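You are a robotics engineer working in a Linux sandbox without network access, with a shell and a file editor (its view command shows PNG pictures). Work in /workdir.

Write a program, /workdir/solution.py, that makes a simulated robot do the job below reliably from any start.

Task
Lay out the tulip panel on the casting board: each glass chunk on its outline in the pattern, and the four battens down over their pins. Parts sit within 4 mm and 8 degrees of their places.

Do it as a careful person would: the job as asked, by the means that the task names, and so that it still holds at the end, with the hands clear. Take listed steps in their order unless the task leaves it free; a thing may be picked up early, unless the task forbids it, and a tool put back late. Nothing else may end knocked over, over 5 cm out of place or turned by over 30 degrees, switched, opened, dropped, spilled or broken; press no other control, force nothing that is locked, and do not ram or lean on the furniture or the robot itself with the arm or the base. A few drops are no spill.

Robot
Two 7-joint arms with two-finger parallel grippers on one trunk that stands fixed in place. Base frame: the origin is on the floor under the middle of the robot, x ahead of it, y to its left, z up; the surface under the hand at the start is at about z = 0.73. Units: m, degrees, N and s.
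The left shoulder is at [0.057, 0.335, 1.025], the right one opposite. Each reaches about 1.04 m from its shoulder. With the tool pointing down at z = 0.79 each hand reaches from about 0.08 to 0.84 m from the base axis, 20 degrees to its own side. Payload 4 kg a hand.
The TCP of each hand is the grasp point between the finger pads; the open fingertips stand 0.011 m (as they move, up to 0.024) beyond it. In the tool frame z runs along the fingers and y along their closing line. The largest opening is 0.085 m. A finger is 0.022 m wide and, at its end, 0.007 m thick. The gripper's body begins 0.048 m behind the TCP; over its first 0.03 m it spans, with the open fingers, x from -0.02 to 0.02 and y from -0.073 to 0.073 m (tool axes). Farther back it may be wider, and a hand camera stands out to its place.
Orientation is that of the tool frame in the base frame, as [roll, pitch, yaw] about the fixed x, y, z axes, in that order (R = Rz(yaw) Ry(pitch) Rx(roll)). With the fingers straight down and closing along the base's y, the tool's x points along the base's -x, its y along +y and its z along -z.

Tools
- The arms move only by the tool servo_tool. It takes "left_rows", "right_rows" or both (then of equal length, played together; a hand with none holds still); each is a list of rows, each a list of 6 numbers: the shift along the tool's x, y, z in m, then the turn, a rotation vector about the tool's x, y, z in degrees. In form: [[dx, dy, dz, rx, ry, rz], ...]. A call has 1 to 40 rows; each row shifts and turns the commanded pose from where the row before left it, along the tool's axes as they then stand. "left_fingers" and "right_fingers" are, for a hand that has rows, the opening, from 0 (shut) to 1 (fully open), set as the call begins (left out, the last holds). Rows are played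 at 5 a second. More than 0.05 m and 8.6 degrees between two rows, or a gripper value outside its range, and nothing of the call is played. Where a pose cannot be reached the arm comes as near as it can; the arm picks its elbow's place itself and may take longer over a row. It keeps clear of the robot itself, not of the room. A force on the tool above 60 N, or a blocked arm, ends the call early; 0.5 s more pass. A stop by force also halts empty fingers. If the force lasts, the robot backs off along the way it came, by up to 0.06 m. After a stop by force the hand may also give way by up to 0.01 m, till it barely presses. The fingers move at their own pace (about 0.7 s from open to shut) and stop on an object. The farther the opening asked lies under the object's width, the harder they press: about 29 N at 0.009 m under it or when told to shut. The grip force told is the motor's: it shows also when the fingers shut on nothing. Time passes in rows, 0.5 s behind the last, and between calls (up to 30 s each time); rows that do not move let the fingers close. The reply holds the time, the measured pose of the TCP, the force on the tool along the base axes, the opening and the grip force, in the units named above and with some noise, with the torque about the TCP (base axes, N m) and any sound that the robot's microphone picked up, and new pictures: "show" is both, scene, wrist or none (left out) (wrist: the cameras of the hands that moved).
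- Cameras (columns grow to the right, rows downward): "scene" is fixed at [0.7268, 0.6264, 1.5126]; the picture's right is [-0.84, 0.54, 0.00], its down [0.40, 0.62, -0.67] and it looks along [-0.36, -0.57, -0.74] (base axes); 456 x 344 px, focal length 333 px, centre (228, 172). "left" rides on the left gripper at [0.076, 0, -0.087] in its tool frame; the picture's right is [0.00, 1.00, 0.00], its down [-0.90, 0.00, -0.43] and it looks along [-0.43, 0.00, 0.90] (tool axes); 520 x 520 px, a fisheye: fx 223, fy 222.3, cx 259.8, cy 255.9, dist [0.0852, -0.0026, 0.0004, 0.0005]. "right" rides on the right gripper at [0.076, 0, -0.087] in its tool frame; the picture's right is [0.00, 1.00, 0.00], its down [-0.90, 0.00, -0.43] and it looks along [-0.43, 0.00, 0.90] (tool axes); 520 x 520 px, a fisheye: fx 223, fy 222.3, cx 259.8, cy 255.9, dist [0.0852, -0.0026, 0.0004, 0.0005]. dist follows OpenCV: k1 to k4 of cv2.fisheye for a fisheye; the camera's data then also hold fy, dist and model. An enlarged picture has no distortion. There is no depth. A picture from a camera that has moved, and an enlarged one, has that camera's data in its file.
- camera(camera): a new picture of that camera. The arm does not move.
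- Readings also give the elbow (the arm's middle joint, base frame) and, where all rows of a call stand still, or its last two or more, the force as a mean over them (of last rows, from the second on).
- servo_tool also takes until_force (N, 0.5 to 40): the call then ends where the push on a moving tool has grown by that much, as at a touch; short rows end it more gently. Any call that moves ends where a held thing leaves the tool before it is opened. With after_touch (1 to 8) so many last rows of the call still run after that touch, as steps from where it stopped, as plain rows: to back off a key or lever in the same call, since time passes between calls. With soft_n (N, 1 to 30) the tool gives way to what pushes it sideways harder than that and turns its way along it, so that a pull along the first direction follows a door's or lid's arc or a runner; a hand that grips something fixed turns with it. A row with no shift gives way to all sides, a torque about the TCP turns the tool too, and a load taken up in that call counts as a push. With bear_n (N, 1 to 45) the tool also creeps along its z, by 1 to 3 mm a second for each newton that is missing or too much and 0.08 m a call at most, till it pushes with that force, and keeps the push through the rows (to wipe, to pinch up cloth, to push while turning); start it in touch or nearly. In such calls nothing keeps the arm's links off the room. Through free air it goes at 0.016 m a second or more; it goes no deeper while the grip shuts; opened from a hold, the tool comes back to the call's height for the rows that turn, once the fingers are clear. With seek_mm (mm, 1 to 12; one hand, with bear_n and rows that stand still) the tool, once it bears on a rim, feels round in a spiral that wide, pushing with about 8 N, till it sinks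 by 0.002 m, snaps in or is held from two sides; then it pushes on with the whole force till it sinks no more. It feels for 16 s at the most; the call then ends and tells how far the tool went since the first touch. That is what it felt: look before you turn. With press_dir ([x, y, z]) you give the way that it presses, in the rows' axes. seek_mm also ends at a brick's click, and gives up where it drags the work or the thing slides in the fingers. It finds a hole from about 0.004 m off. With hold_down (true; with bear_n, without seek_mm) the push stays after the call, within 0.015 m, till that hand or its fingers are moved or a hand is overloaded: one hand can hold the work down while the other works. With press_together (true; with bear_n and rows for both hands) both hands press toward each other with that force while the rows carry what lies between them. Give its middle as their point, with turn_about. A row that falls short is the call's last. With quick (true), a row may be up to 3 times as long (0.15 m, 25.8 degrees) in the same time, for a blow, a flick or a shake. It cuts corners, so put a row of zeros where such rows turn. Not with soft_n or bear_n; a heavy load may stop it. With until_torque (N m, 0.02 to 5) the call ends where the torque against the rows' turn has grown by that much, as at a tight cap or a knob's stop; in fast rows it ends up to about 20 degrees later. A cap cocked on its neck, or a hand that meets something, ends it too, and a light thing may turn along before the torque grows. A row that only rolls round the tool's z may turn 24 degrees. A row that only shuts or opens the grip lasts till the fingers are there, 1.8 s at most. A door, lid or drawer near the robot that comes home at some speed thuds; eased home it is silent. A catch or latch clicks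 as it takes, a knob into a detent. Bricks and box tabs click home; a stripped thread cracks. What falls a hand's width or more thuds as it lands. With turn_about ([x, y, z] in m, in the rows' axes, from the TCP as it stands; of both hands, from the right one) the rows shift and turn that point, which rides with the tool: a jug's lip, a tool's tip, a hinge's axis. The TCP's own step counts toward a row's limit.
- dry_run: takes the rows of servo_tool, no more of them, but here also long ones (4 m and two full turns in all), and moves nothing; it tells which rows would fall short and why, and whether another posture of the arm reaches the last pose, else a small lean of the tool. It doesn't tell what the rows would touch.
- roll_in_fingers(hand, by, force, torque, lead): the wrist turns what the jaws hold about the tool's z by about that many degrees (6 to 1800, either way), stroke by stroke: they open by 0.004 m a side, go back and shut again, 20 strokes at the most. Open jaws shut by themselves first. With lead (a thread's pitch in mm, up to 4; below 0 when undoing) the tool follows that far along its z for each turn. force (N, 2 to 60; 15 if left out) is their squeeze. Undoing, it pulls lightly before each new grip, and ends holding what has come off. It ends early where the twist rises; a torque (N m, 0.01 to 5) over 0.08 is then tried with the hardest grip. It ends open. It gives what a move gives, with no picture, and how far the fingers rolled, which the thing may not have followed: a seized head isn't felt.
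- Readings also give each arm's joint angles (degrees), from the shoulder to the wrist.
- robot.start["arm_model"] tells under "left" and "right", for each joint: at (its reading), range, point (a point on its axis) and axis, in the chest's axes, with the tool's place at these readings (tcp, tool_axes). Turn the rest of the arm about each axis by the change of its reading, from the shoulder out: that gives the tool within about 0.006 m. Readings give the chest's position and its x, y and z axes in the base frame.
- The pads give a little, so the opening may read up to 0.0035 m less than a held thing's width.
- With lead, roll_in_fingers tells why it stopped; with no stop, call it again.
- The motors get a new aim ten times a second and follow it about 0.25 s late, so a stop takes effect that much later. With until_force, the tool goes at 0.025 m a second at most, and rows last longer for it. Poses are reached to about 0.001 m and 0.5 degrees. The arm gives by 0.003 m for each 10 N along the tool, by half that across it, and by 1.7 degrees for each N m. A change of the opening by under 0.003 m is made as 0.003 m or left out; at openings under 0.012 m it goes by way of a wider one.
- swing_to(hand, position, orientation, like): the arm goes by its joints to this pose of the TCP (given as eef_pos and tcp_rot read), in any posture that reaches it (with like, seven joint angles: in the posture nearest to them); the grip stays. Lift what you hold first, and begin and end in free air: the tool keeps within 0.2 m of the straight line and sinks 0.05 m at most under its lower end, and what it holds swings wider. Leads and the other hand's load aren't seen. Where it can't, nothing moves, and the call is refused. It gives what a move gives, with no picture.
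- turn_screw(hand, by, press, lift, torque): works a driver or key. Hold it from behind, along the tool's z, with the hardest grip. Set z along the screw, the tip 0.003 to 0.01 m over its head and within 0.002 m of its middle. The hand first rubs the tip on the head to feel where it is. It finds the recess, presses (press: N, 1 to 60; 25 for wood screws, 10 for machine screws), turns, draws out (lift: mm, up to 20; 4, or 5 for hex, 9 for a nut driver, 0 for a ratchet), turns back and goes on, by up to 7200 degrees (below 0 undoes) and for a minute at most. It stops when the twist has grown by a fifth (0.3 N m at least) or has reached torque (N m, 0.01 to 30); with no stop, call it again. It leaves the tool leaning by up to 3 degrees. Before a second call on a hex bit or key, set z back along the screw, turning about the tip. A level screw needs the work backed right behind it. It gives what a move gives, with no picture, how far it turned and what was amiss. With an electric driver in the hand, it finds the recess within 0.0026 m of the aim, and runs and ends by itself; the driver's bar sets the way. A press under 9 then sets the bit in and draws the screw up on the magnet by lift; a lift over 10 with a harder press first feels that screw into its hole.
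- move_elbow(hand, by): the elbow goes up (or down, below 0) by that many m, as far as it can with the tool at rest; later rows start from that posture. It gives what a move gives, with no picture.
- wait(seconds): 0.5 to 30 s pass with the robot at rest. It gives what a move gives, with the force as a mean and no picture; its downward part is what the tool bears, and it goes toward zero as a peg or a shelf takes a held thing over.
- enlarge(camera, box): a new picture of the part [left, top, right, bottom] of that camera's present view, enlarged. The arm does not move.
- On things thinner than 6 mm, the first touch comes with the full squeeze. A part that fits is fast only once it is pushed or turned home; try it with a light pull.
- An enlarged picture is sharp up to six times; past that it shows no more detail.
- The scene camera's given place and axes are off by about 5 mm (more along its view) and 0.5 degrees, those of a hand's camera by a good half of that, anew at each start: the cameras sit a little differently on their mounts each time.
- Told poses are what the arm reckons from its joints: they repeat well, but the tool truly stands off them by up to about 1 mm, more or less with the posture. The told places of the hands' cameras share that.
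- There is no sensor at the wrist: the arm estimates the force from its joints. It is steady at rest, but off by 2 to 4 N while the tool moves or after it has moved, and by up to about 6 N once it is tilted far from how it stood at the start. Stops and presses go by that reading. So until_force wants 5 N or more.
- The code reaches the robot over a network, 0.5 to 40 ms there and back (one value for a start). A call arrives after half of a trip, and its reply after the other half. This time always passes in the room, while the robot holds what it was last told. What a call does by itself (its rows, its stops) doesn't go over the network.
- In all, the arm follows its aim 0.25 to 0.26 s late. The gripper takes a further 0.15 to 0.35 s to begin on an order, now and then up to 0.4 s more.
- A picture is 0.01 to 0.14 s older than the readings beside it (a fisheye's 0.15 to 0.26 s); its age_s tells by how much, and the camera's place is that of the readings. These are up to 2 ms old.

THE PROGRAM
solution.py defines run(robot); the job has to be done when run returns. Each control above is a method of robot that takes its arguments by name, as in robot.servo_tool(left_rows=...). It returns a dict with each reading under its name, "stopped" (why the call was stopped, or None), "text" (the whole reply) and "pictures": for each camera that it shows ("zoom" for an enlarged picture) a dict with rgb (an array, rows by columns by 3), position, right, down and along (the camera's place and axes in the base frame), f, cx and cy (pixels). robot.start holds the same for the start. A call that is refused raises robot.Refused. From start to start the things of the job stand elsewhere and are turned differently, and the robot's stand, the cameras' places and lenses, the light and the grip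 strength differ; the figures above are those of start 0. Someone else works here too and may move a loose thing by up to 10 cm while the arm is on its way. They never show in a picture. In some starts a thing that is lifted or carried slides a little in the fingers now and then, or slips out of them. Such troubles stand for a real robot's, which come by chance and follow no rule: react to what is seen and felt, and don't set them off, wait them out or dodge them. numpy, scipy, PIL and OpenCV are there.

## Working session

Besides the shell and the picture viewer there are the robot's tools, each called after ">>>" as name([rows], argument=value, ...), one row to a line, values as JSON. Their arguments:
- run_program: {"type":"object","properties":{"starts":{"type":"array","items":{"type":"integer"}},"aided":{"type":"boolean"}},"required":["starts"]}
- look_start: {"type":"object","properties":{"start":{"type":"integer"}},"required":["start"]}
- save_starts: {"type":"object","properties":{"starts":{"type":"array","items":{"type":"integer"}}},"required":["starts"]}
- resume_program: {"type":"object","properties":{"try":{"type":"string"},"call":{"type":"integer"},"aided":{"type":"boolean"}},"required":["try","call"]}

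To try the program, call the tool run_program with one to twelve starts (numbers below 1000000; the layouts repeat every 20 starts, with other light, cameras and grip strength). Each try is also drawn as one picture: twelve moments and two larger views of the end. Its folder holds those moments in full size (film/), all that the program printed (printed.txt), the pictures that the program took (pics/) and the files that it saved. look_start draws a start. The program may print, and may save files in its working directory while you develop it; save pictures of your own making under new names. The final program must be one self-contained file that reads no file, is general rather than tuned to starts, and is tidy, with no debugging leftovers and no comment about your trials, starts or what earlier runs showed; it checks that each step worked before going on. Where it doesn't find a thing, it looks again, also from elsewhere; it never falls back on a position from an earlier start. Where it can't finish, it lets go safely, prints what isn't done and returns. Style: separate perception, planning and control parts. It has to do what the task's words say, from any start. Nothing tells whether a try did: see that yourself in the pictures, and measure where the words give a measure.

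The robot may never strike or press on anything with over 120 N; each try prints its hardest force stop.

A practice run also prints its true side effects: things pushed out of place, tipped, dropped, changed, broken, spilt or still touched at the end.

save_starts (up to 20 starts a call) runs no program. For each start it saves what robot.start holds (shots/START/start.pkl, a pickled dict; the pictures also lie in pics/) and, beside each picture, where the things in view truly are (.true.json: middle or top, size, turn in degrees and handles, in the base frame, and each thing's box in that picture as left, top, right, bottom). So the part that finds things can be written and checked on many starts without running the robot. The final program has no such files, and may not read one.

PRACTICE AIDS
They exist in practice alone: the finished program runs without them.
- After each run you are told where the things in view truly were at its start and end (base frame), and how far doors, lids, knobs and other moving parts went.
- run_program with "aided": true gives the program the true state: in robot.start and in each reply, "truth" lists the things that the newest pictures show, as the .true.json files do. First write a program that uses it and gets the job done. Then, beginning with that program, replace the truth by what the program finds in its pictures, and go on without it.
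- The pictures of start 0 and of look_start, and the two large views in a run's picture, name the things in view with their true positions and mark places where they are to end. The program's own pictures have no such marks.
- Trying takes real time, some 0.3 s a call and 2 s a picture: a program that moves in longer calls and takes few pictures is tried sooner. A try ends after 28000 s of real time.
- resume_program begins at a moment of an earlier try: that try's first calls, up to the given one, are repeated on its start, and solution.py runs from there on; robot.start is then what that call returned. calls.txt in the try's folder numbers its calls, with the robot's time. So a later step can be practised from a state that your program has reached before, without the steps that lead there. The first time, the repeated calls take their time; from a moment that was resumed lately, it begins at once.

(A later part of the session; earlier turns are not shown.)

```bash
cd /workdir; cat src/c_parts.py src/c_plate.py src/c_track.py
```

```text
# ---- What things are made of ----------------------------------------------------------

# Each material's hue (degrees), saturation and brightness, each with its spread; the spread of
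# the brightness is a factor. A material may look more than one way.
GLASS_HUES = {"red": -4, "orange": 27, "brown": 29, "yellow": 47, "green": 100, "teal": 179,
              "blue": -143, "purple": -90}
GLASS_BRIGHTNESS = {"orange": 0.55, "yellow": 0.5, "brown": 0.265}
PRINT_COLOURS = {"red": (193, 98, 113), "pink": (218, 154, 184), "orange": (223, 152, 97),
                 "blue": (89, 135, 210), "yellow": (224, 203, 107), "green": (127, 182, 113),
                 "teal": (90, 186, 195), "cream": (228, 225, 219), "brown": (164, 127, 102),
                 "purple": (160, 128, 212)}
INK_SPREADS = (3, 0.06, 1.2)


def to_hsv(rgb):
    """Hue in degrees, and saturation and brightness from 0 to 1."""
    flat = np.asarray(rgb, np.float32).reshape(1, -1, 3) / 255
    return cv2.cvtColor(flat, cv2.COLOR_RGB2HSV).reshape(np.shape(rgb))


MATERIALS = [
    *((colour, hue, 3.5, saturation, spread, GLASS_BRIGHTNESS.get(colour, 0.31), 1.35)
      for colour, hue in GLASS_HUES.items() for saturation, spread in ((0.94, 0.07), (0.72, 0.14))),
    ("pink", -17, 8, 0.46, 0.08, 0.52, 1.4),
    ("cream", 42, 4.5, 0.25, 0.07, 0.55, 1.4),
    ("wood", 35, 2.5, 0.42, 0.10, 0.64, 1.3),
    ("wood", 37, 2.5, 0.78, 0.15, 0.28, 1.5),
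    ("grey", 0, 180, 0.01, 0.035, 0.6, 1.6),
    ("table", 148, 20, 0.23, 0.09, 0.35, 1.5),
    ("table", 135, 22, 0.5, 0.18, 0.14, 1.5),
    ("tray", 18, 10, 0.25, 0.12, 0.35, 1.35),
    ("tray", 28, 3.5, 0.55, 0.15, 0.24, 1.35),
]
COMMONNESS = {"grey": 2, "table": 4, "tray": 3}


def likelihood(shades, *material):
    """How well pixels, given as two chroma values and a brightness, suit a material."""
    hue, hue_spread, saturation, spread, brightness, factor = np.float32(material)
    a, b, seen = shades
    cos, sin = np.cos(np.radians(hue)), np.sin(np.radians(hue))
    noise = (0.006 + 0.004 / seen) ** 2
    along, across = noise + spread ** 2, noise + (saturation * np.radians(hue_spread)) ** 2
    miss = ((a * cos + b * sin - saturation) ** 2 / along + (b * cos - a * sin) ** 2 / across
            + (np.log(seen / brightness) / np.log(factor)) ** 2)
    return (1 + miss / 8) ** -5.5 / np.sqrt(along * across) / np.log(factor)


def material_maps(view):
    """For each material, how likely each pixel is to show it."""
    if "materials" not in view.cache:
        rgb = cv2.GaussianBlur(view.rgb / view.camera.white, (0, 0), 0.7)
        hue, saturation, brightness = np.moveaxis(to_hsv(rgb), -1, 0)
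        chroma = cv2.polarToCart(saturation, hue, angleInDegrees=True)
        shades = np.array([*chroma, brightness + 0.02])
        odds = {"other": np.full_like(hue, 0.15)}
        for name, *material in MATERIALS:
            odds[name] = odds.get(name, 0) + likelihood(shades, *material) * COMMONNESS.get(name, 1)
        for chunk in CHUNKS:
            outline = at_height(chunk.solid.outline * 1.25, -chunk.height / 2)
            printed = view.shadow(carry(view.board @ chunk.places[0], outline)) > 0
            ink = np.column_stack([to_hsv(PRINT_COLOURS[chunk.colour]), INK_SPREADS]).ravel()
            odds["other"][printed] += likelihood(shades[:, printed], *ink)
        # Glass seldom lies against wood or other glass, so those count little against it.
        plain = odds.pop("other") + odds.pop("grey") + odds.pop("table")
        tray = odds.pop("tray")
        rivals = sum(odds.values()) + tray
        maps = {name: own / (plain + own + 0.2 * (rivals - own)) for name, own in odds.items()}
        maps["wood"] *= np.clip(shades[2] / 0.65, 0, 1) ** 2 * odds["wood"] / (odds["wood"] + tray)
        view.cache["materials"] = maps
    return view.cache["materials"]


def tint_map(view):
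    """The picture with its brightness played down, so that shadows count less than colours."""
    if "tints" not in view.cache:
        rgb = cv2.GaussianBlur(view.rgb.astype(np.float32), (0, 0), 0.7)
        view.cache["tints"] = rgb - 0.6 * rgb.mean(2, keepdims=True)
    return view.cache["tints"]


# ---- The parts ------------------------------------------------------------------------

LEVELS = TABLE_Z + np.array([0, TRAY_HEIGHT, BOARD_HEIGHT])
MAP_STEP = 3 * MM
PLAINLY_THERE, THERE, FAINTLY_THERE, RARITY = 0.55, 0.38, 0.27, 0.05


def part_outline(kind, covers, lies, view):
    """The spots, outward ways and trust of the part's edges that this view should show."""
    eye = carry(inverse(lies), view.eye[None])[0]
    facing = (kind.solid.normals @ eye - kind.solid.offsets) / np.linalg.norm(eye)
    shown = np.clip(facing / 0.25, 0, 1)  # A face seen at a grazing angle is hard to make out.
    if kind.is_batten:  # Wood that looks upward is lit better, so all edges of the top show.
        shown *= np.clip(0.4 + 0.8 * kind.solid.normals @ lies[2, :3], 0.4, 1)
    points, ways, faces = kind.marks
    step = shown[faces[:, 0]] - shown[faces[:, 1]] * (faces[:, 0] != faces[:, 1])
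    across = unit(np.cross(ways, points - eye)) * np.sign(step)[:, None] @ lies[:3, :3].T
    spots = carry(lies, points)
    used = np.flatnonzero(np.abs(step) > 0.3)
    used = used[view.shows(spots[used], covers)]
    spots, trust = spots[used], step[used] ** 2
    if not kind.is_batten:  # The line printed round a chunk's place confuses edges near it.
        behind = view.on_level(spots, view.board[2, 3])
        own = carry(inverse(view.board @ kind.places[0]), behind) * (1, 1, 0)
        trust[kind.solid.distance(own[:, None]) < 2.5 * MM] *= 0.2
    return spots, across[used], trust


def part_edges(kind, covers, lies, view, reach):
    """A wide search for the part's edges goes by its material, a narrow one by its top's look."""
    material = partial(sample, material_maps(view)[kind.colour])
    tint = partial(sample, tint_map(view))

    def likeness(pixels):
        top = view.project(carry(lies, kind.marks[0][::3] * 0.5) + UP * 6 * MM)
        free_of_glare = top[material(top) >= 0.3 * material(top).max()]
        unlike = tint(pixels) - np.median(tint(free_of_glare), 0)
        return -1.6 * np.log(np.linalg.norm(unlike, axis=-1) + 10)

    shade = material if reach > FINE[0] else likeness
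    return find_edges(view, *part_outline(kind, covers, lies, view), reach, shade)


def fit_part(kind, lies, views, covers, *how):
    return fit_pose(partial(part_edges, kind, covers), lies, kind.radius, views, *how)


def colour_match(kind, lies, views, covers):
    """How much more of the part's material lies just within its edges than just outside them."""
    total, count = 0, 5
    for view in views:
        spots, across, trust = part_outline(kind, covers, lies, view)
        probes = spots[:, None] + np.array([[-4], [-2], [2], [4]]) * MM * across[:, None]
        material = sample(material_maps(view)[kind.colour], view.project(probes))
        total += trust @ material @ (0.5, 0.5, -0.5, -0.5)
        count += trust.sum()
    return total / count


def agreement(kind, lies, views, covers):
    """How well the pictures show the part at this pose: from 0 (not at all) to about 1."""
    totals, counts = np.zeros(2), np.array([4.0, 2.0])
    for view in views:
        edges, hits = checked_edges(partial(part_edges, kind, covers), lies, view)
        off_holes = carry(inverse(lies), edges.spots)[:, None, :2] - kind.holes[:, :2]
        on_hole = (np.linalg.norm(off_holes, axis=-1) < 1.1 * HOLE_RADIUS).any(1)
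        totals += np.bincount(on_hole, hits, 2)
        counts += np.bincount(on_hole, edges.trust, 2)
    score = totals[0] / counts[0]
    # The holes tell a batten's top from its side.
    score += 0.4 * (totals[1] - 0.4 * score * (counts[1] - 2)) / counts[1]
    return score * np.clip(colour_match(kind, lies, views, covers) / 0.45, 0, 1)


def is_over(board, point):
    return BOARD.distance(carry(inverse(board), point[None]) * (1, 1, 0)) < MM


def laid_flat(kind, lies, levels):
    """The part laid on its lowest face, on the nearest of the levels."""
    downward = kind.solid.normals @ lies[:3, :3].T
    face = downward[:, 2].argmin()
    heights = levels + kind.solid.offsets[face]
    height = heights[np.abs(heights - lies[2, 3]).argmin()]
    return shifted(turned(lies, np.cross(downward[face], -UP)), UP * (height - lies[2, 3]))


def in_sight(kind, lies, views):
    """How many of the views take in the part; one that shows a share of it counts by that share."""
    return sum(view.shows(carry(lies, kind.marks[0])).mean() for view in views)


def settle(kind, lies, views, covers):
    """The part's likeliest pose near a rough one, with its score: flat, or else propped up."""
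    levels = LEVELS[2:] if is_over(views[0].board, lies[:3, 3]) else LEVELS[:2]
    flat = fit_part(kind, laid_flat(kind, lies, levels), views, covers, FINE, LEVEL)
    free = fit_part(kind, lies, views, covers, np.r_[ROUGH, FINE[0], FINE], FREE)
    found = [(agreement(kind, flat, views, covers), flat)]
    flat = laid_flat(kind, free, levels)
    lifts = (carry(free, kind.solid.corners) - carry(flat, kind.solid.corners))[:, 2]
    if np.ptp(lifts) < 6 * MM and np.abs(lifts.mean()) < 5 * MM:
        flat = fit_part(kind, flat, views, covers, FINE[1:], LEVEL)
        found.append((agreement(kind, flat, views, covers), flat))
    elif gap([(kind.solid, free)], [(BOARD, views[0].board), (SLAB, pose(UP * TABLE_Z))]) > -4 * MM:
        drop = min(levels - lowest([(kind.solid, free)]), key=abs)
        is_on_floor = abs(drop) < 4 * MM
        found.append((agreement(kind, free, views, covers) - RARITY * (1 if is_on_floor else 3),
                      shifted(free, UP * drop * is_on_floor)))
    score, lies = max(found, key=lambda item: item[0])
    score *= np.clip(in_sight(kind, lies, views) - 0.5, 0, 1)  # One view alone may deceive.
    return score - RARITY * (1 - np.cos(kind.tilt(lies))), lies


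def is_held_as_meant(kind, view):
    """Whether the load shows about as well where it should be as anywhere else along the jaws."""
    (_, lies), = view.load
    along, shifts = unit(np.cross(view.pose[:3, 0], UP)), np.arange(-50, 51) * 2 * MM
    scores = np.array([agreement(kind, other, [view], ()) + colour_match(kind, other, [view], ())
                       for other in pose(shifts[:, None] * along) @ lies])
    return scores[np.abs(shifts) < 11 * MM].max() > scores.max() - 0.15


def slide_in_hand(kind, view):
    """How far a held batten has slid along its length, in its own frame, if that shows plainly."""
    (_, lies), = view.load
    fitted = fit_part(kind, lies, [view], (), np.r_[FINE[0], FINE], SLIDING, lies[:3, :3])
    slide = (inverse(lies) @ fitted)[0, 3]
    is_plain = agreement(kind, fitted, [view], ()) > THERE and abs(slide) > 2.5 * MM
    return np.array([slide * is_plain, 0, 0])


def material_from_above(kind, views, grid, covers):
    """A map of how likely the cells of a level grid are to be of the part's material."""
    total, count = np.zeros((2, *grid.shape[:2]), np.float32)
    for view in views:
        pixels = view.project(grid)
        clear = sample(view.clear, pixels)
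        total += sample(material_maps(view)[kind.colour], pixels) * clear
        count += clear
    for solid, lies in covers:
        corners = (carry(lies, solid.corners) - grid[0, 0])[:, :2] / MAP_STEP
        hull = cv2.convexHull(np.round(corners).astype(np.int32))
        cv2.polylines(cv2.fillConvexPoly(total, hull, 0), [hull], True, 0, 3)
    return total / (count + 0.7)


def part_guesses(kind, views, low, high, floor, covers):
    """Rough poses: where a map of the part's material looks like one of its footprints."""
    grid = level_grid(low, high, MAP_STEP, floor + 11 * MM)
    seen = material_from_above(kind, views, grid, covers)
    dense = cv2.blur(seen, (5, 5))
    if dense.max() < 0.2:
        return []
    half = int(kind.radius / MAP_STEP) + 5
    left, top, width, height = cv2.boundingRect(np.uint8(dense > 0.55 * dense.max()))
    grid = grid[top:top + height, left:left + width]
    seen = np.pad(seen, half)[top:top + height + 2 * half, left:left + width + 2 * half]
    guesses = []
    for rest in kind.rests:
        found = []
        for yaw in np.arange(0, 180 if kind.is_batten else 360, 3 if kind.is_batten else 12) * DEG:
            lies = pose(rotvec=UP * yaw) @ rest
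            corners = carry(lies, kind.solid.corners)[:, :2] / MAP_STEP + half
            inside = np.zeros((2 * half + 1,) * 2, np.float32)
            hull = cv2.convexHull(np.round(corners * 8).astype(np.int32))
            cv2.fillConvexPoly(inside, hull, 1, shift=3)
            ring = cv2.dilate(inside, np.ones((9, 9))) - cv2.dilate(inside, np.ones((3, 3)))
            match = cv2.matchTemplate(seen, inside / inside.sum() - ring / ring.sum(), cv2.TM_CCORR)
            for _ in range(3):
                row, column = np.unravel_index(match.argmax(), match.shape)
                found.append((match[row, column], shifted(lies, [*grid[row, column, :2], floor])))
                match[max(0, row - 10):row + 11, max(0, column - 10):column + 11] = -1
        guesses += distinct(kind, found, 20 * MM, 60 * DEG)
    return [lies for match, lies in guesses if match > 0.1]


def distinct(kind, scored, distance, angle):
    """The (score, pose) pairs, best first, without those that are near a better one."""
    kept = []
    for value, lies in sorted(scored, key=lambda item: -item[0]):
        if all(np.linalg.norm(lies[:3, 3] - other[:3, 3]) > distance
               or kind.apart(lies, other)[1] > angle for _, other in kept):
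            kept.append((value, lies))
        if len(kept) == 6:
            break
    return kept


def find_part(kind, views, low, high, covers):
    """The part's likeliest pose within the bounds, with its score; it may lie on other parts."""
    found = [(0, None)]
    for floor in LEVELS[1] - 2 * MM, LEVELS[2] + 14 * MM:
        if max(score for score, _ in found) < PLAINLY_THERE:
            rough = [fit_part(kind, lies, views, covers, ROUGH, UNTILTED)
                     for lies in part_guesses(kind, views, low, high, floor, covers)]
            rough = [(colour_match(kind, lies, views, covers), lies) for lies in rough]
            found += [settle(kind, lies, views, covers)
                      for match, lies in distinct(kind, rough, 3 * MM, 10 * DEG) if match > 0.15]
    return max(found, key=lambda item: item[0])


# ---- The casting board ----------------------------------------------------------------

WORK_AREA = np.array([(0.12, -0.80), (0.95, 0.70)])
USUAL_WHITE = 195
NEAR_TRACK, WIDE_TRACK = np.array([5, 3, 2, 1.2]) * MM, np.array([12, 8, 4, 2, 1.2, 1.2]) * MM


def search_board(view):
    """The rough pose of the board, from matching its print in all turns."""
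    step = 4 * MM

    def features(rgb):
        rgb = cv2.GaussianBlur(rgb.astype(np.float32), (0, 0), 1.0) + 10
        total = rgb.sum(2)
        return np.dstack([(rgb[..., 0] - rgb[..., 1]) / total, (rgb[..., 2] - rgb[..., 1]) / total,
                          0.08 * np.log(total)])

    grid = level_grid(*WORK_AREA, step, TABLE_Z + BOARD_HEIGHT)
    seen = features(sample(view.rgb, view.project(grid)))
    half = 30
    best = (-1.0, None)
    for yaw in np.arange(0, 360, 5) * DEG:
        drawn = np.full((2 * half + 1, 2 * half + 1, 3), 222, np.uint8)
        for colour, outline in OUTLINES.items():
            corners = carry(pose(rotvec=UP * yaw), at_height(outline, 0))[:, :2] * MM / step + half
            cv2.fillConvexPoly(drawn, np.round(corners * 16).astype(np.int32),
                               PRINT_COLOURS[colour], cv2.LINE_AA, 4)
        match = cv2.matchTemplate(seen, features(drawn)[3:-3, 3:-3], cv2.TM_CCOEFF_NORMED)
        row, column = np.unravel_index(match.argmax(), match.shape)
        if match[row, column] > best[0]:
            best = (match[row, column], pose(grid[row + half - 3, column + half - 3], UP * yaw))
    return best[1]


def board_marks():
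    """Points on the printed lines and on the rim of the board, with their outward normals."""
    printed = [along_polygon(np.array(o) * MM, 5 * MM, 3.5 * MM) for o in OUTLINES.values()]
    rim = along_polygon(BOARD.outline - np.sign(BOARD.outline) * BOARD_BEVEL, 5 * MM, 8 * MM)
    points, normals = (at_height(np.vstack([m[k] for m in printed + [rim]]), 0) for k in (0, 1))
    return points, normals, np.arange(len(points)) >= len(points) - len(rim[0])


MARK_POINTS, MARK_NORMALS, MARK_ON_RIM = board_marks()


def board_edges(riders, covers, board, view, reach):
    """The board's print and far rims, and the edges of its riders: (kind, pose on it) pairs."""
    solids, covers = [(kind.solid, board @ lies) for kind, lies in riders], [*covers, *view.load]
    spots, normals = carry(board, MARK_POINTS), MARK_NORMALS @ board[:3, :3].T
    rays = unit(spots - view.eye)
    usable = view.shows(spots, [*solids, *covers, *pins(board)]) & (rays[:, 2] < -0.45)
    across = unit(np.cross(rays, np.cross(UP, normals)))
    on_far_rim = MARK_ON_RIM & ((rays * normals).sum(1) > 0)

    def brightness(pixels):
        return 2 * np.log(sample(view.rgb, pixels).max(-1) + np.float32(20))

    trust = np.ones(len(spots))
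    found = [find_edges(view, spots[used], across[used], trust[used], reach, brightness, is_line)
             for used, is_line in ((usable & ~MARK_ON_RIM, True), (usable & on_far_rim, False))]
    for i, (kind, lies) in enumerate(riders):
        edges = part_edges(kind, [*solids[:i], *solids[i + 1:], *covers], board @ lies, view, reach)
        found.append(edges._replace(trust=0.3 * edges.trust))
    return Edges(*map(np.concatenate, zip(*found)))


def track_board(board, views, riders, covers, reaches, freedom=LEVEL):
    """The board's pose, from a guess that is within the first reach; or None."""
    edges_of = partial(board_edges, riders, covers)
    board = fit_pose(edges_of, board, 0.1, views, reaches, freedom)
    checks = [checked_edges(edges_of, board, view) for view in views]
    is_seen = all(hits.sum() > 0.4 * (edges.trust.sum() + 10) for edges, hits in checks)
    return board if is_seen else None


def paper_white(views, board):
    """The colour of the bare paper in these views, as a multiple of the usual white."""
    spots = carry(board, along_polygon(rectangle(0.226, 0.176), 5 * MM)[0] @ np.eye(2, 3))
    colours = 1.0 + np.vstack([sample(view.rgb, view.project(spots[view.shows(spots)]))
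                               for view in views])
    exposure = colours.sum(1)
    unclipped = colours[(colours.max(1) < 252) | (exposure <= np.percentile(exposure, 25))]
    tint = np.median(unclipped / unclipped.mean(1, keepdims=True), axis=0)
    return tint * np.median((colours / tint).max(1)) / USUAL_WHITE


def fit_mount(views, boards):
    """The camera's error on its mount and the board's pose, from sightings in several postures.

    Gives None if the sightings don't agree.
    """
    in_camera = np.array([inverse(view.pose) @ board for view, board in zip(views, boards)])
    told = np.array([view.told for view in views])

    def unpack(x):
        board = pose([*boards[0][:2, 3] + x[6:8] * MM, TABLE_Z + BOARD_HEIGHT + x[8] * MM],
                     UP * (yaw_of(boards[0]) + x[9] * DEG))
        return pose(x[:3] * MM, x[3:6] * DEG), board

    def misses(x):
        mount, board = unpack(x)
        error = inverse(told @ mount) @ board @ inverse(in_camera)
        return np.r_[error[:, :3, 3].ravel() / (0.4 * MM), rotvec_of(error).ravel() / (0.1 * DEG),
                     x[:3] / 3, x[3:6] / 0.4, x[8] / 0.7]

    fit = least_squares(misses, np.zeros(10), loss="soft_l1", f_scale=2)
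    return unpack(fit.x) if np.abs(fit.fun).max() < 8 else None


# ---- What is known of the table -------------------------------------------------------

@dataclass(eq=False)
class Part:
    """One of the panel's parts, where it was last known to lie, and whether it still does."""
    kind: Kind
    lies: np.ndarray = None
    is_there: bool = False
    tries: int = 0
    slides: int = 0
    passed_over: int = 0
    false_leads: list = field(default_factory=list)  # Poses that a close look has refuted.

    @property
    def centre(self):
        return self.lies[:3, 3]


class Bench:
    """The board's pose and the parts' poses, kept up to date from pictures."""

    def __init__(self):
        self.board = pose()
        # Long parts are looked for first, since a piece of one may pass for a shorter part.
        self.parts = [Part(kind) for kind in BATTENS[::-1] + CHUNKS for _ in kind.places]
        self.level_spots = []  # Poses on the floor, off the board, where a part has lain flat.

    def present(self, but=None):
        return [part for part in self.parts if part.is_there and part is not but]

    def others(self, part):
        return [(other.kind.solid, other.lies) for other in self.present(part)]

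    def obstacles(self, *but):
        """The other parts; one that was lost from sight may still be where it last lay."""
        return [(part.kind.solid, part.lies) for part in self.parts
                if part not in but and part.lies is not None]

    def neighbours(self, part, lies):
        """The others that would be within a finger's room of the part at this pose."""
        return [other for other in self.present(part)
                if gap([(part.kind.solid, lies)], [(other.kind.solid, other.lies)]) < 18 * MM]

    def homes(self, part):
        """The poses in which the part may end; not those that its twin has taken."""
        kind = part.kind
        twins = [other.lies for other in self.present(part) if other.kind is kind]
        return np.concatenate([home @ kind.symmetries for home in self.board @ kind.places
                               if not any(kind.is_near(t, home, 6 * MM, 9 * DEG) for t in twins)])

    def is_place_of(self, kind, lies, distance, angle):
        return any(kind.is_near(lies, home, distance, angle) for home in self.board @ kind.places)

    def is_home(self, part, distance, angle):
        return part.is_there and self.is_place_of(part.kind, part.lies, distance, angle)

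    def sight_board(self, guess, views, reaches, freedom=LEVEL, unsure=None):
        """The board's pose near a guess, or None. The parts on it help, but for the unsure one."""
        riders = [(part.kind, inverse(self.board) @ part.lies) for part in self.present(unsure)
                  if is_over(self.board, part.centre)]
        covers = [(unsure.kind.solid, unsure.lies)] if unsure and unsure.is_there else []
        for view in views:
            view.board = guess
        return track_board(guess, views, riders, covers, reaches, freedom)

    def move_board(self, board):
        """Take a new pose of the board; what lies on it has moved with it."""
        for part in self.parts:
            if part.lies is not None and is_over(self.board, part.centre):
                part.lies = board @ inverse(self.board) @ part.lies
        self.board = board

    def shows_board_unmoved(self, view):
        board = self.sight_board(self.board, [view], NEAR_TRACK)
        return board is not None and np.linalg.norm(
            carry(board, PIN_FEET) - carry(self.board, PIN_FEET), axis=1).max() < 4.5 * MM

    def shows_unmoved(self, part, view):
        covers = self.others(part)
        lies = fit_part(part.kind, part.lies, [view], covers, FINE, LEVEL)
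        return (part.kind.is_near(lies, part.lies, 3 * MM, 6 * DEG)
                and agreement(part.kind, lies, [view], covers) > THERE)

    def locate(self, part, views, centre, reach, ruled_out=()):
        """Take the part's likeliest pose within reach of the centre; gives its score."""
        covers = self.others(part) + [(part.kind.solid, lies) for lies in ruled_out]
        found = [find_part(part.kind, views, centre[:2] - reach, centre[:2] + reach, covers)]
        if part.lies is not None and np.linalg.norm(part.centre - centre) < reach:
            found.append(settle(part.kind, part.lies, views, covers))
        score, lies = max(found, key=lambda item: item[0])
        self._take(part, score, lies)
        return score

    def revise(self, views, centre, reach, but=None):
        """Measure the parts near the centre anew, and look round for those that have moved."""
        near = [part for part in self.present(but) if np.linalg.norm(part.centre - centre) < reach
                and in_sight(part.kind, part.lies, views) > 1.5]
        for part in near:
            self._take(part, *settle(part.kind, part.lies, views, self.others(part)))
        for part in near:
            if not part.is_there:
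                self.locate(part, views, part.centre, 0.1 + part.kind.radius)

    def _take(self, part, score, lies):
        is_in_place = lies is not None and self.is_place_of(part.kind, lies, 4 * MM, 8 * DEG)
        part.is_there = score > (FAINTLY_THERE if is_in_place else THERE)
        if part.is_there:
            part.lies = lies
            spot = pose(part.centre - UP * part.kind.height / 2, UP * yaw_of(lies))
            is_new = all(np.linalg.norm((spot - old)[:3, 3]) > 15 * MM for old in self.level_spots)
            if is_new and part.kind.tilt(lies) < DEG and not is_over(self.board, part.centre):
                self.level_spots.append(spot)
```

```bash
cd /workdir; cat src/d_motion.py src/e_plan.py
```

```text
# ======================================================================================
# Planning
# ======================================================================================

# ---- Ways for the arms ----------------------------------------------------------------

POINTING_DOWN = pose(rotvec=(0, np.pi, 0))
EASY_POSTURE = np.array([0, 25, 0, 90, 0, 65, 0]) * DEG
JOINT_MARGINS = np.array([5, 5, 5, 5, 5, 5, 6]) * DEG
LEAST_ELBOW_BEND, MOST_ELBOW_SWING = 22 * DEG, 85 * DEG


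def heading_of(tools):
    """How far the tools are turned about the vertical from pointing down, whatever their lean."""
    turn = tools @ POINTING_DOWN.T
    return np.arctan2(turn[..., 1, 0] - turn[..., 0, 1], turn[..., 0, 0] + turn[..., 1, 1])


def heading_and_lean(tool):
    """Split a tool's orientation into a turn about the vertical and a lean that turns with it."""
    heading = heading_of(tool)
    return heading, rotvec_of(pose(rotvec=-UP * heading) @ tool @ POINTING_DOWN.T)


def route(start, goal, step=35 * MM, long_way=False):
    """The tool's poses, row by row, on a straight way. A load level at both ends stays so."""
    (heading, lean), (goal_heading, goal_lean) = heading_and_lean(start), heading_and_lean(goal)
    twist = wrapped(goal_heading - heading)
    if long_way:
        twist -= np.copysign(2 * np.pi, twist)
    shift = goal[:3, 3] - start[:3, 3]
    turn = abs(twist) + np.linalg.norm(goal_lean - lean)
    count = int(max(np.linalg.norm(shift) / step, turn / (8 * DEG))) + 1
    share = np.arange(1, count + 1)[:, None] / count
    return (pose(start[:3, 3] + share * shift, UP * (heading + share * twist))
            @ pose(rotvec=lean + share * (goal_lean - lean)) @ POINTING_DOWN)


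def route_by(start, *legs):
    """The tool's poses along straight legs, each given as (goal, length of a row)."""
    starts = [start, *(goal for goal, _ in legs)]
    return np.concatenate([route(begin, *leg) for begin, leg in zip(starts, legs)])


def viewpoint(chain, target, heading, distance):
    """A tool pose in the arm's reach from which its camera looks straight at the target; or None.

    The tool is upright and has the given heading, as nearly as the arm allows.
    """
    sideways = unit(np.cross(UP, target - chain.shoulder))
    for lean, twist in product((0, 14, -14, 28, -28), (0, 25, -25)):
        tool = pose(rotvec=sideways * lean * DEG) @ pose(rotvec=UP * (heading + twist * DEG))
        tool = tool @ POINTING_DOWN
        tool = shifted(tool, target - carry(tool @ CAMERA_ON_TOOL, UP[None] * distance)[0])
        if chain.posture_for(tool) is not None:
            return tool
    return None


class Chain:
    """An arm's joints, for foreseeing what the robot's controller will do with them."""

    def __init__(self, model, chest):
        self.modelled_at = np.radians(model["at"])
        self.points = carry(chest, np.array(model["point"]))
        self.axes = unit(np.array(model["axis"])) @ chest[:3, :3].T
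        self.tool = chest @ frame(model["tcp"], *model["tool_axes"][:2])
        self.least, self.most = np.radians(model["range"]).T + [JOINT_MARGINS, -JOINT_MARGINS]
        self.least[3] = LEAST_ELBOW_BEND
        self.shoulder, elbow, wrist = self.points[1:6:2]
        self.hand_length = np.linalg.norm(self.tool[:3, 3] - wrist)
        self.arm_length = np.linalg.norm(elbow - self.shoulder) + np.linalg.norm(wrist - elbow)
        self.easy_tool = self.forward(EASY_POSTURE)[0]

    def forward(self, joints):
        """The tool's pose and its Jacobian."""
        turns = pose(rotvec=self.axes * (joints - self.modelled_at)[:, None])
        turns[:, :3, 3] = self.points - np.einsum("nij,nj->ni", turns[:, :3, :3], self.points)
        links = np.array(list(accumulate(turns, np.matmul)))
        tool = links[-1] @ self.tool
        axes = np.einsum("nij,nj->ni", links[:, :3, :3], self.axes)
        points = np.einsum("nij,nj->ni", links[:, :3, :3], self.points) + links[:, :3, 3]
        return tool, np.hstack([np.cross(axes, tool[:3, 3] - points), axes]).T

    def follow(self, joints, path):
        """The posture after the path, by least joint motion; None where a joint would run out."""
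        least, most = np.minimum(self.least, joints - DEG), np.maximum(self.most, joints + DEG)
        for goal in [*path, path[-1], path[-1]]:
            tool, jacobian = self.forward(joints)
            error = np.r_[goal[:3, 3] - tool[:3, 3], rotvec_of(goal @ inverse(tool))]
            joints = joints + np.linalg.pinv(jacobian) @ error
            if (joints < least).any() or (joints > most).any():
                return None
        return joints if np.linalg.norm(error) < 2 * MM else None

    def way_to(self, joints, start, goal):
        """The path of least strain, turning either way round, and the posture after it."""
        best = (np.inf, None, None)
        for long_way in (False, True):
            path = route(start, goal, long_way=long_way)
            ends = self.follow(joints, path) if len(path) * 2 * DEG < best[0] else None
            if ends is not None and abs(ends[2]) < MOST_ELBOW_SWING:
                strain = len(path) * 2 * DEG + abs(ends[2]) + 0.2 * abs(ends[6])
                best = min(best, (strain, path, ends), key=lambda way: way[0])
        return best[1:]

    def is_detour(self, joints, start, goal):
        """Whether the way is longer from this posture than from an easy one."""
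        easy = self.posture_for(start)
        best = None if easy is None else self.way_to(easy, start, goal)[0]
        path, _ = self.way_to(joints, start, goal)
        return best is not None and (path is None or len(path) > len(best))

    def twist_and_roll(self, tools):
        """The tools' headings, counted on from the easy one, and about how far the wrist rolls."""
        outward = tools[..., :3, 3] - self.shoulder
        bearing = np.arctan2(outward[..., 1], outward[..., 0])
        roll = wrapped(heading_of(tools) - heading_of(self.easy_tool) - bearing)
        return bearing + roll, roll

    def may_reach(self, tools):
        """A quick test of the wrist's distance alone."""
        wrists = tools[..., :3, 3] - self.hand_length * tools[..., :3, 2]
        distance = np.linalg.norm(wrists - self.shoulder, axis=-1)
        return (distance > 0.3 * self.arm_length) & (distance < 0.98 * self.arm_length)

    def posture_for(self, *goals):
        """An easy posture at the last of the tool poses, by way of the others; or None."""
        joints = EASY_POSTURE if self.may_reach(np.array(goals)).all() else None
        for start, goal in zip([self.easy_tool, *goals], goals):
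            if joints is not None:
                joints = self.way_to(joints, start, goal)[1]
        return joints


# ---- Ways to hold a part --------------------------------------------------------------

WIDEST_HOLD = 50 * MM
GRIP_DEPTHS, FULL_DEPTH = np.array([6, 8, 10, 13, 16, 20]) * MM, 13 * MM
GRIP_OFFSETS = np.r_[-84:-40:13, -36:37:4, 45:90:13] * MM
LEAST_PATCH, FULL_PATCH = 80 * MM ** 2, 280 * MM ** 2


def facing_cells(solid, faces, tool):
    """Where two faces lie opposite each other: square millimetres of the tool's middle plane."""
    cells = level_grid((-139.5 * MM,) * 2, (0.14, 0.14), MM, 0).reshape(-1, 3)[:, [0, 2, 1]]
    for normal, offset in zip(solid.normals[faces], solid.offsets[faces]):
        points = carry(tool, cells)
        on_face = points + np.outer(offset - points @ normal, normal)
        cells = cells[solid.distance(on_face[:, None]) < 1e-6]
    return cells


def holds_from(kind, faces, square):
    """Holds on two opposite faces, with the tool pitched from `square`: (pose, width, cost)s."""
    width, across = kind.solid.offsets[faces] @ [(1, 0.5), (1, -0.5)]
    cells = facing_cells(kind.solid, faces, square)
    for pitch in pose(rotvec=np.arange(0, 360, 15)[:, None] * (0, DEG, 0)):
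        x, _, z = carry(inverse(pitch), cells).T
        for along, depth in product(GRIP_OFFSETS, GRIP_DEPTHS):
            in_line = np.abs(x - along) < PAD_WIDTH / 2
            tip = z[in_line].min(initial=1) - MM / 2 + depth
            patch = cells[in_line & (z < tip)]
            area = len(patch) * MM ** 2
            if area > LEAST_PATCH:
                lever = np.linalg.norm(patch.mean(0)) / min(0.5 * kind.radius, 22 * MM)
                cost = (lever ** 2 + 3 * max(0, 1 - area / FULL_PATCH) ** 2
                        + 7 * max(0, 1 - depth / FULL_DEPTH) ** 2)
                yield square @ pitch @ pose((along, across, tip - tip_reach(width))), width, cost


@cache
def holds_of(kind):
    """All sound holds on a part: the tool's poses in its frame, the widths and the costs."""
    normals, found = kind.solid.normals, []
    pairs = [list(faces) for faces in permutations(range(len(normals)), 2)
             if normals[faces[0]] @ normals[faces[1]] < -0.999
             and kind.solid.offsets[list(faces)].sum() < WIDEST_HOLD]
    for faces in pairs:
        closing = normals[faces[0]] - normals[faces[1]]
        square_on = kind.lengthwise if 0 in faces else UP
        found += holds_from(kind, faces, frame((0, 0, 0), np.cross(closing, square_on), closing))
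    holds, widths, costs = map(np.array, zip(*found))
    roomy = gap([(PALM, holds)], [(kind.solid, pose())]) > 5 * MM
    return holds[roomy], widths[roomy], costs[roomy]


# ---- Moves ----------------------------------------------------------------------------

LEAST_SPARE, MOST_SPARE = 1.25 * MM, 7 * MM
OVERLAP = 2 * MM  # By as much as this, parts that only touch may seem to overlap.
MOST_LEAN = 52 * DEG
HOVER = 72 * MM
STAND_OFF = 140 * MM
LONGEST_DRAG = (30 * MM, 30 * DEG)
CLEARING_SLIDES = np.array([30, 15, 60, 100]) * MM
MEETING_PLACE = np.array([0.45, 0, TABLE_Z + 0.11])


@dataclass
class Grip:
    """A hand's hold on a part, and how far its fingers open round it."""
    hand: str
    hold: np.ndarray
    width: float
    opening: float


@dataclass
class Move:
    """How a part is taken and put down; `meeting` is its pose if it changes hands on the way."""
    take: Grip
    put: Grip
    goal: np.ndarray
    meeting: np.ndarray = None


@dataclass
class Slide:
    """How a part is slid along: pushed from behind, or dragged by its top. Poses are the tool's."""
    hand: str
    opening: float
    start: np.ndarray
    end: np.ndarray
    is_push: bool


def backed(tools, distance):
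    return tools @ pose((0, 0, -distance))


def strain(chain, tools):
    """What it costs an arm to lean, to stretch and to roll its wrist to these tool poses."""
    lean = np.arccos(np.clip(-tools[..., 2, 2], -1, 1))
    far = np.linalg.norm(tools[..., :2, 3] - chain.shoulder[:2], axis=-1)
    cost = (lean / (25 * DEG)) ** 2 + far + 0.5 * (chain.twist_and_roll(tools)[1] / np.pi) ** 6
    return np.where((lean < MOST_LEAN) & chain.may_reach(tools), cost, np.inf)


def crowding(room, least, ample):
    return np.where(room > least, np.maximum(0, 1 - room / ample) ** 2, np.inf)


def ranked(costs, most):
    """The indices of the least of the finite costs, the least first."""
    order = np.argsort(costs, axis=None)[:min(np.isfinite(costs).sum(), most)]
    return np.array(np.unravel_index(order, costs.shape))


def cheapest(costs, surcharge, build, batch_size=250, most=20000):
    """What `build` makes of the cheapest option that it accepts; None if it accepts none.

    Options are indices into `costs`. The `surcharge` is dear to work out, so it is asked for in
    batches and only as long as an option may still win.
    """
    options = ranked(costs, most)
    least, best = np.inf, None
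    for first in range(0, options.shape[1], batch_size):
        batch = tuple(options[:, first:first + batch_size])
        if costs[batch][0] >= least:
            break
        totals = costs[batch] + surcharge(*batch)
        for i in np.argsort(totals):
            built = build(*(index[i] for index in batch)) if totals[i] < least else None
            if built is not None:
                least, best = totals[i], built
    return best


class Planner:
    """Plans the moves of one part among the other parts, which are (solid, pose) pairs."""

    def __init__(self, kind, parts, board, chains):
        self.kind, self.board, self.chains = kind, board, chains
        self.parts, self.things = parts, parts + pins(board)
        self.holds, self.widths, self.costs = holds_of(kind)
        self.out_of_reach = set()

    def free(self, goals, margin=-OVERLAP, things=()):
        """Those of the goals at which the part would be clear of the others and of these things."""
        room = gap([(self.kind.solid, goals)], [*self.parts, *things])
        return goals[np.broadcast_to(room > margin, len(goals))]

    def parking(self, spots, near, rests):
        """Free poses for the part, lying in one of these ways on the spots nearest to a point."""
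        spots = sorted(spots, key=lambda spot: np.linalg.norm(spot[:3, 3] - near))
        turns = pose(rotvec=np.arange(0, 360, 30)[:, None] * DEG * UP)
        goals = [spot @ turn @ rest for spot, turn, rest in product(spots, turns, rests)]
        return self.free(np.reshape(goals, (-1, 4, 4)), 12 * MM, [(BOARD, self.board)])[:48]

    def floors(self, lies=None):
        """What may be under the fingers. A tilted part lies across an edge, which it bridges."""
        under = pose(UP * (TABLE_Z + TRAY_HEIGHT))
        if lies is not None:
            normals = self.kind.solid.normals @ lies[:3, :3].T
            face = normals[:, 2].argmin()
            if normals[face, 2] > -np.cos(4 * DEG):
                side = np.cross(normals[face], UP)
                under = frame(lies[:3, 3] + normals[face] * self.kind.solid.offsets[face],
                              side, np.cross(side, normals[face]))
        return [(SLAB, pose(UP * TABLE_Z)), (SLAB, under), (BOARD, self.board)]

    def fit_in(self, tools, widths, floors, least):
        """What the lack of room round and under the hand costs, and the room round it."""
        spots = tools[..., :3, 3].reshape(-1, 3)
        near = [(solid, lies) for solid, lies in self.things
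                if solid.distance(carry(inverse(lies), spots)) < 0.1]
        room = gap(gripper(tools, widths), near)
        spare = np.clip(room / 2, LEAST_SPARE, MOST_SPARE)
        above = gap(gripper(tools, widths) + gripper(tools, widths + 2 * spare, ()), floors)
        return (8 * crowding(room, least, 6 * MM) + 1.5 * crowding(above, 2 * MM, 5.5 * MM)), room

    def taking(self, lies, index):
        """The cost of taking the part by these holds, and how far the fingers open for that."""
        widths = self.widths[index]
        cost, room = self.fit_in(lies @ self.holds[index], widths, self.floors(lies), MM)
        return (cost + 3 * crowding(room, MM, 14 * MM),
                widths + 2 * np.clip(room / 2, LEAST_SPARE, MOST_SPARE))

    def putting(self, tools, widths):
        """The cost of letting the part go at these tool poses, and how far the fingers open."""
        cost, room = self.fit_in(tools, widths, self.floors(), 0)
        return cost, widths + 2 * np.clip(room / 2 - 2 * MM, LEAST_SPARE, 4 * MM)

    def grip_to_take(self, hand, lies, index):
        return Grip(hand, self.holds[index], self.widths[index], float(self.taking(lies, index)[1]))

    def grip_to_put(self, hand, goal, index):
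        hold, width = self.holds[index], self.widths[index]
        return Grip(hand, hold, width, float(self.putting(goal @ hold, width)[1]))

    def nearest_hands(self, lies):
        return sorted(HANDS, key=lambda h: np.linalg.norm(self.chains[h].shoulder - lies[:3, 3]))

    def reaches(self, hand, *stops):
        """Whether the arm gets to each of the (tool pose, distance) stops from that far back."""
        for tool, distance in stops:
            key = (hand, distance, *(tool[:3] * (10, 10, 10, 20)).round().ravel())
            way = backed(tool, distance), tool, shifted(tool, UP * HOVER)
            if key in self.out_of_reach or self.chains[hand].posture_for(*way) is None:
                self.out_of_reach.add(key)
                return False
        return True

    def move(self, lies, goals):
        """The best move of the part from where it lies to one of the goals; or None."""
        move = self.one_handed(lies, goals)
        if move is None and self.kind.tilt(lies) > 30 * DEG:
            return self.two_handed(lies, goals)
        return move

    def has_room(self, lies):
        """Whether the part, with a hand round it, fits in at this pose."""
        return self.one_handed(lies, self.free(lies[None])) is not None

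    def one_handed(self, lies, goals):
        """The best move that one hand can make alone; or None."""
        starts, ends = lies @ self.holds, goals[:, None] @ self.holds

        def carrying(chain):
            twist = chain.twist_and_roll(ends)[0] - chain.twist_and_roll(starts)[0]
            return strain(chain, starts) + strain(chain, ends) + 3 * self.kind.radius * abs(twist)

        def surcharge(_, goal, index):
            return self.putting(ends[goal, index], self.widths[index])[0]

        def build(side, goal, index):
            hand, goal, hold = HANDS[side], goals[goal], self.holds[index]
            if self.reaches(hand, (lies @ hold, HOVER), (goal @ hold, 0)):
                return Move(self.grip_to_take(hand, lies, index),
                            self.grip_to_put(hand, goal, index), goal)
            return None

        costs = self.costs + [carrying(self.chains[hand]) for hand in HANDS]
        usable = np.isfinite(costs).any((0, 1))
        if usable.any():
            costs[..., usable] += self.taking(lies, usable)[0]
        return cheapest(costs, surcharge, build)

    def putting_down(self, grip, goals):
        """The best move of a part that is already held to one of the goals; or None."""
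        tools = goals @ grip.hold

        def surcharge(goal):
            return self.putting(tools[goal], np.full(len(goal), grip.width))[0]

        def build(goal):
            if self.reaches(grip.hand, (tools[goal], 0)):
                opening = float(self.putting(tools[goal], grip.width)[1])
                return Move(grip, replace(grip, opening=opening), goals[goal])
            return None

        return cheapest(strain(self.chains[grip.hand], tools), surcharge, build)

    def long_axis(self, lies):
        """The level direction in which the part, lying so, is longest."""
        return np.linalg.svd((self.kind.solid.corners @ lies[:3, :3].T) * (1, 1, 0))[2][0]

    def sliding(self, lies, goal, aim, way_in, closing, opening):
        """A slide to the goal by fingers that move in towards `aim` till they touch; or None."""
        solid, things = self.kind.solid, [*self.things, (BOARD, self.board)]
        nearing = pose(aim - np.arange(320, 0, -1)[:, None] * way_in * MM / 2)
        run_up = 5 * MM * way_in * (1, 1, 0)
        for hand, y_axis in product(self.nearest_hands(lies), (closing, -closing)):
            tools = nearing @ frame((0, 0, 0), np.cross(UP, y_axis), y_axis)
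            touch = tools[np.argmax(gap(gripper(tools, opening), [(solid, lies)]) < 0)]
            hold = inverse(lies) @ touch
            start, end = shifted(touch, -run_up), goal @ hold
            swept = ([(solid, route(touch, end, 2 * MM) @ inverse(hold))],
                     gripper(route(start, end, 2 * MM), opening))
            if (all(gap(pieces, things).min() > -OVERLAP for pieces in swept)
                    and self.reaches(hand, (start, HOVER), (end, 0))):
                return Slide(hand, opening, start, end, is_push=run_up.any())
        return None

    def dragging(self, lies, goal):
        """A slide in which the fingertips bear on top of the part; or None."""
        opening = 0.6 * self.kind.radius
        return self.sliding(lies, goal, lies[:3, 3], -UP, self.long_axis(lies), opening)

    def pushing(self, lies, goal):
        """A slide in which the fingers, side by side, push the part from behind; or None."""
        way, corners = unit((goal - lies)[:3, 3]), carry(lies, self.kind.solid.corners)
        across = np.cross(UP, way)
        opening = np.clip(np.ptp(corners @ across) - 25 * MM, 0, 60 * MM)
        height = max(corners[:, 2].min(), LEVELS[1]) + 5 * MM + tip_reach(opening)
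        return self.sliding(lies, goal, np.r_[lies[:2, 3], height], way, across, opening)

    def dragging_home(self, lies, homes):
        """A drag to a home, if the part lies flat close by it; or None."""
        for home in homes:
            shift, turn = (home - lies)[:3, 3], angle_between(lies, home)
            if (self.kind.tilt(lies) < DEG and abs(shift[2]) < MM
                    and np.less((np.linalg.norm(shift), turn), LONGEST_DRAG).all()):
                return self.dragging(lies, home)
        return None

    def slides_clear(self, lies):
        """Short pushes, then drags, along and across the part after which it can be held.

        None of them brings it nearer to the table's edge, on the robot's side, than the board is.
        """
        along = self.long_axis(lies)
        nearest = min(lies[0, 3] - 10 * MM, self.board[0, 3] - 90 * MM)
        ways = [np.cross(UP, along), np.cross(along, UP), along, -along]
        for means in self.pushing, self.dragging:
            found = set()
            for distance, (i, way) in product(CLEARING_SLIDES, enumerate(ways)):
                goal = shifted(lies, distance * way)
                slide = i not in found and goal[0, 3] > nearest and means(lies, goal)
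                if slide and self.has_room(goal):
                    found.add(i)
                    yield slide

    def two_handed(self, lies, goals):
        """The best move in which the part is turned over by changing hands in the air; or None."""
        for giver, taker in permutations(self.nearest_hands(lies)):
            taking = self.costs + strain(self.chains[giver], lies @ self.holds)
            putting = self.costs + strain(self.chains[taker], goals[:, None] @ self.holds)
            (first,), (goal, second) = ranked(taking, 1500), ranked(putting, 1500)
            if len(first) and len(second):
                costs = np.add.outer(
                    taking[first] + self.taking(lies, first)[0], putting[goal, second]
                    + self.putting(goals[goal] @ self.holds[second], self.widths[second])[0])
                move = self._hand_over(lies, (giver, first), (taker, second), goals[goal], costs)
                if move is not None:
                    return move
        return None

    def _hand_over(self, lies, giving, taking, goals, costs):
        """The cheapest pair of the two hands' holds in which they keep clear of each other."""
        (giver, first), (taker, second) = giving, taking
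        a, b = self.holds[first, None], self.holds[None, second]
        lengthwise = np.cross(a[..., :3, 1], b[..., :3, 1])
        apart, wrists_apart = (((backed(a, back)[..., :3, 3] - backed(b, back)[..., :3, 3])
                                * lengthwise).sum(-1) for back in (0, 0.1))
        promising = (np.abs(apart) > PAD_WIDTH + 4 * MM) & (wrists_apart * np.sign(apart) > 40 * MM)

        def hand(index):
            return gripper(self.holds[index], self.widths[index] + 2 * MOST_SPARE)

        def surcharge(i, j):
            return 3 * crowding(gap(hand(first[i]), hand(second[j])), 3 * MM, 8 * MM)

        def build(i, j):
            take, put = self.holds[first[i]], self.holds[second[j]]
            if (self.reaches(giver, (lies @ take, HOVER))
                    and self.reaches(taker, (goals[j] @ put, 0))):
                for meeting in meetings(lies, take, put, giver):
                    if (self.reaches(giver, (meeting @ take, STAND_OFF))
                            and self.reaches(taker, (meeting @ put, STAND_OFF))):
                        return Move(self.grip_to_take(giver, lies, first[i]),
                                    self.grip_to_put(taker, goals[j], second[j]), goals[j], meeting)
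            return None

        return cheapest(np.where(promising, costs, np.inf), surcharge, build)


def meetings(lies, take, put, giver):
    """Poses of a part in the air at which the two hands lean alike, each from its own side."""
    held = frame((0, 0, 0), take[:3, 2] - put[:3, 2], take[:3, 2] + put[:3, 2])
    inward = -1 if giver == "left" else 1
    for share, angle in product((0.4, 0.7, 1), np.array([0, 30, -30, 60, -60]) * DEG):
        place = MEETING_PLACE + (1 - share) * (lies[:3, 3] - MEETING_PLACE) * (1, 1, 0)
        yield frame(place, (np.sin(angle), inward * np.cos(angle), 0), -UP) @ inverse(held)
```

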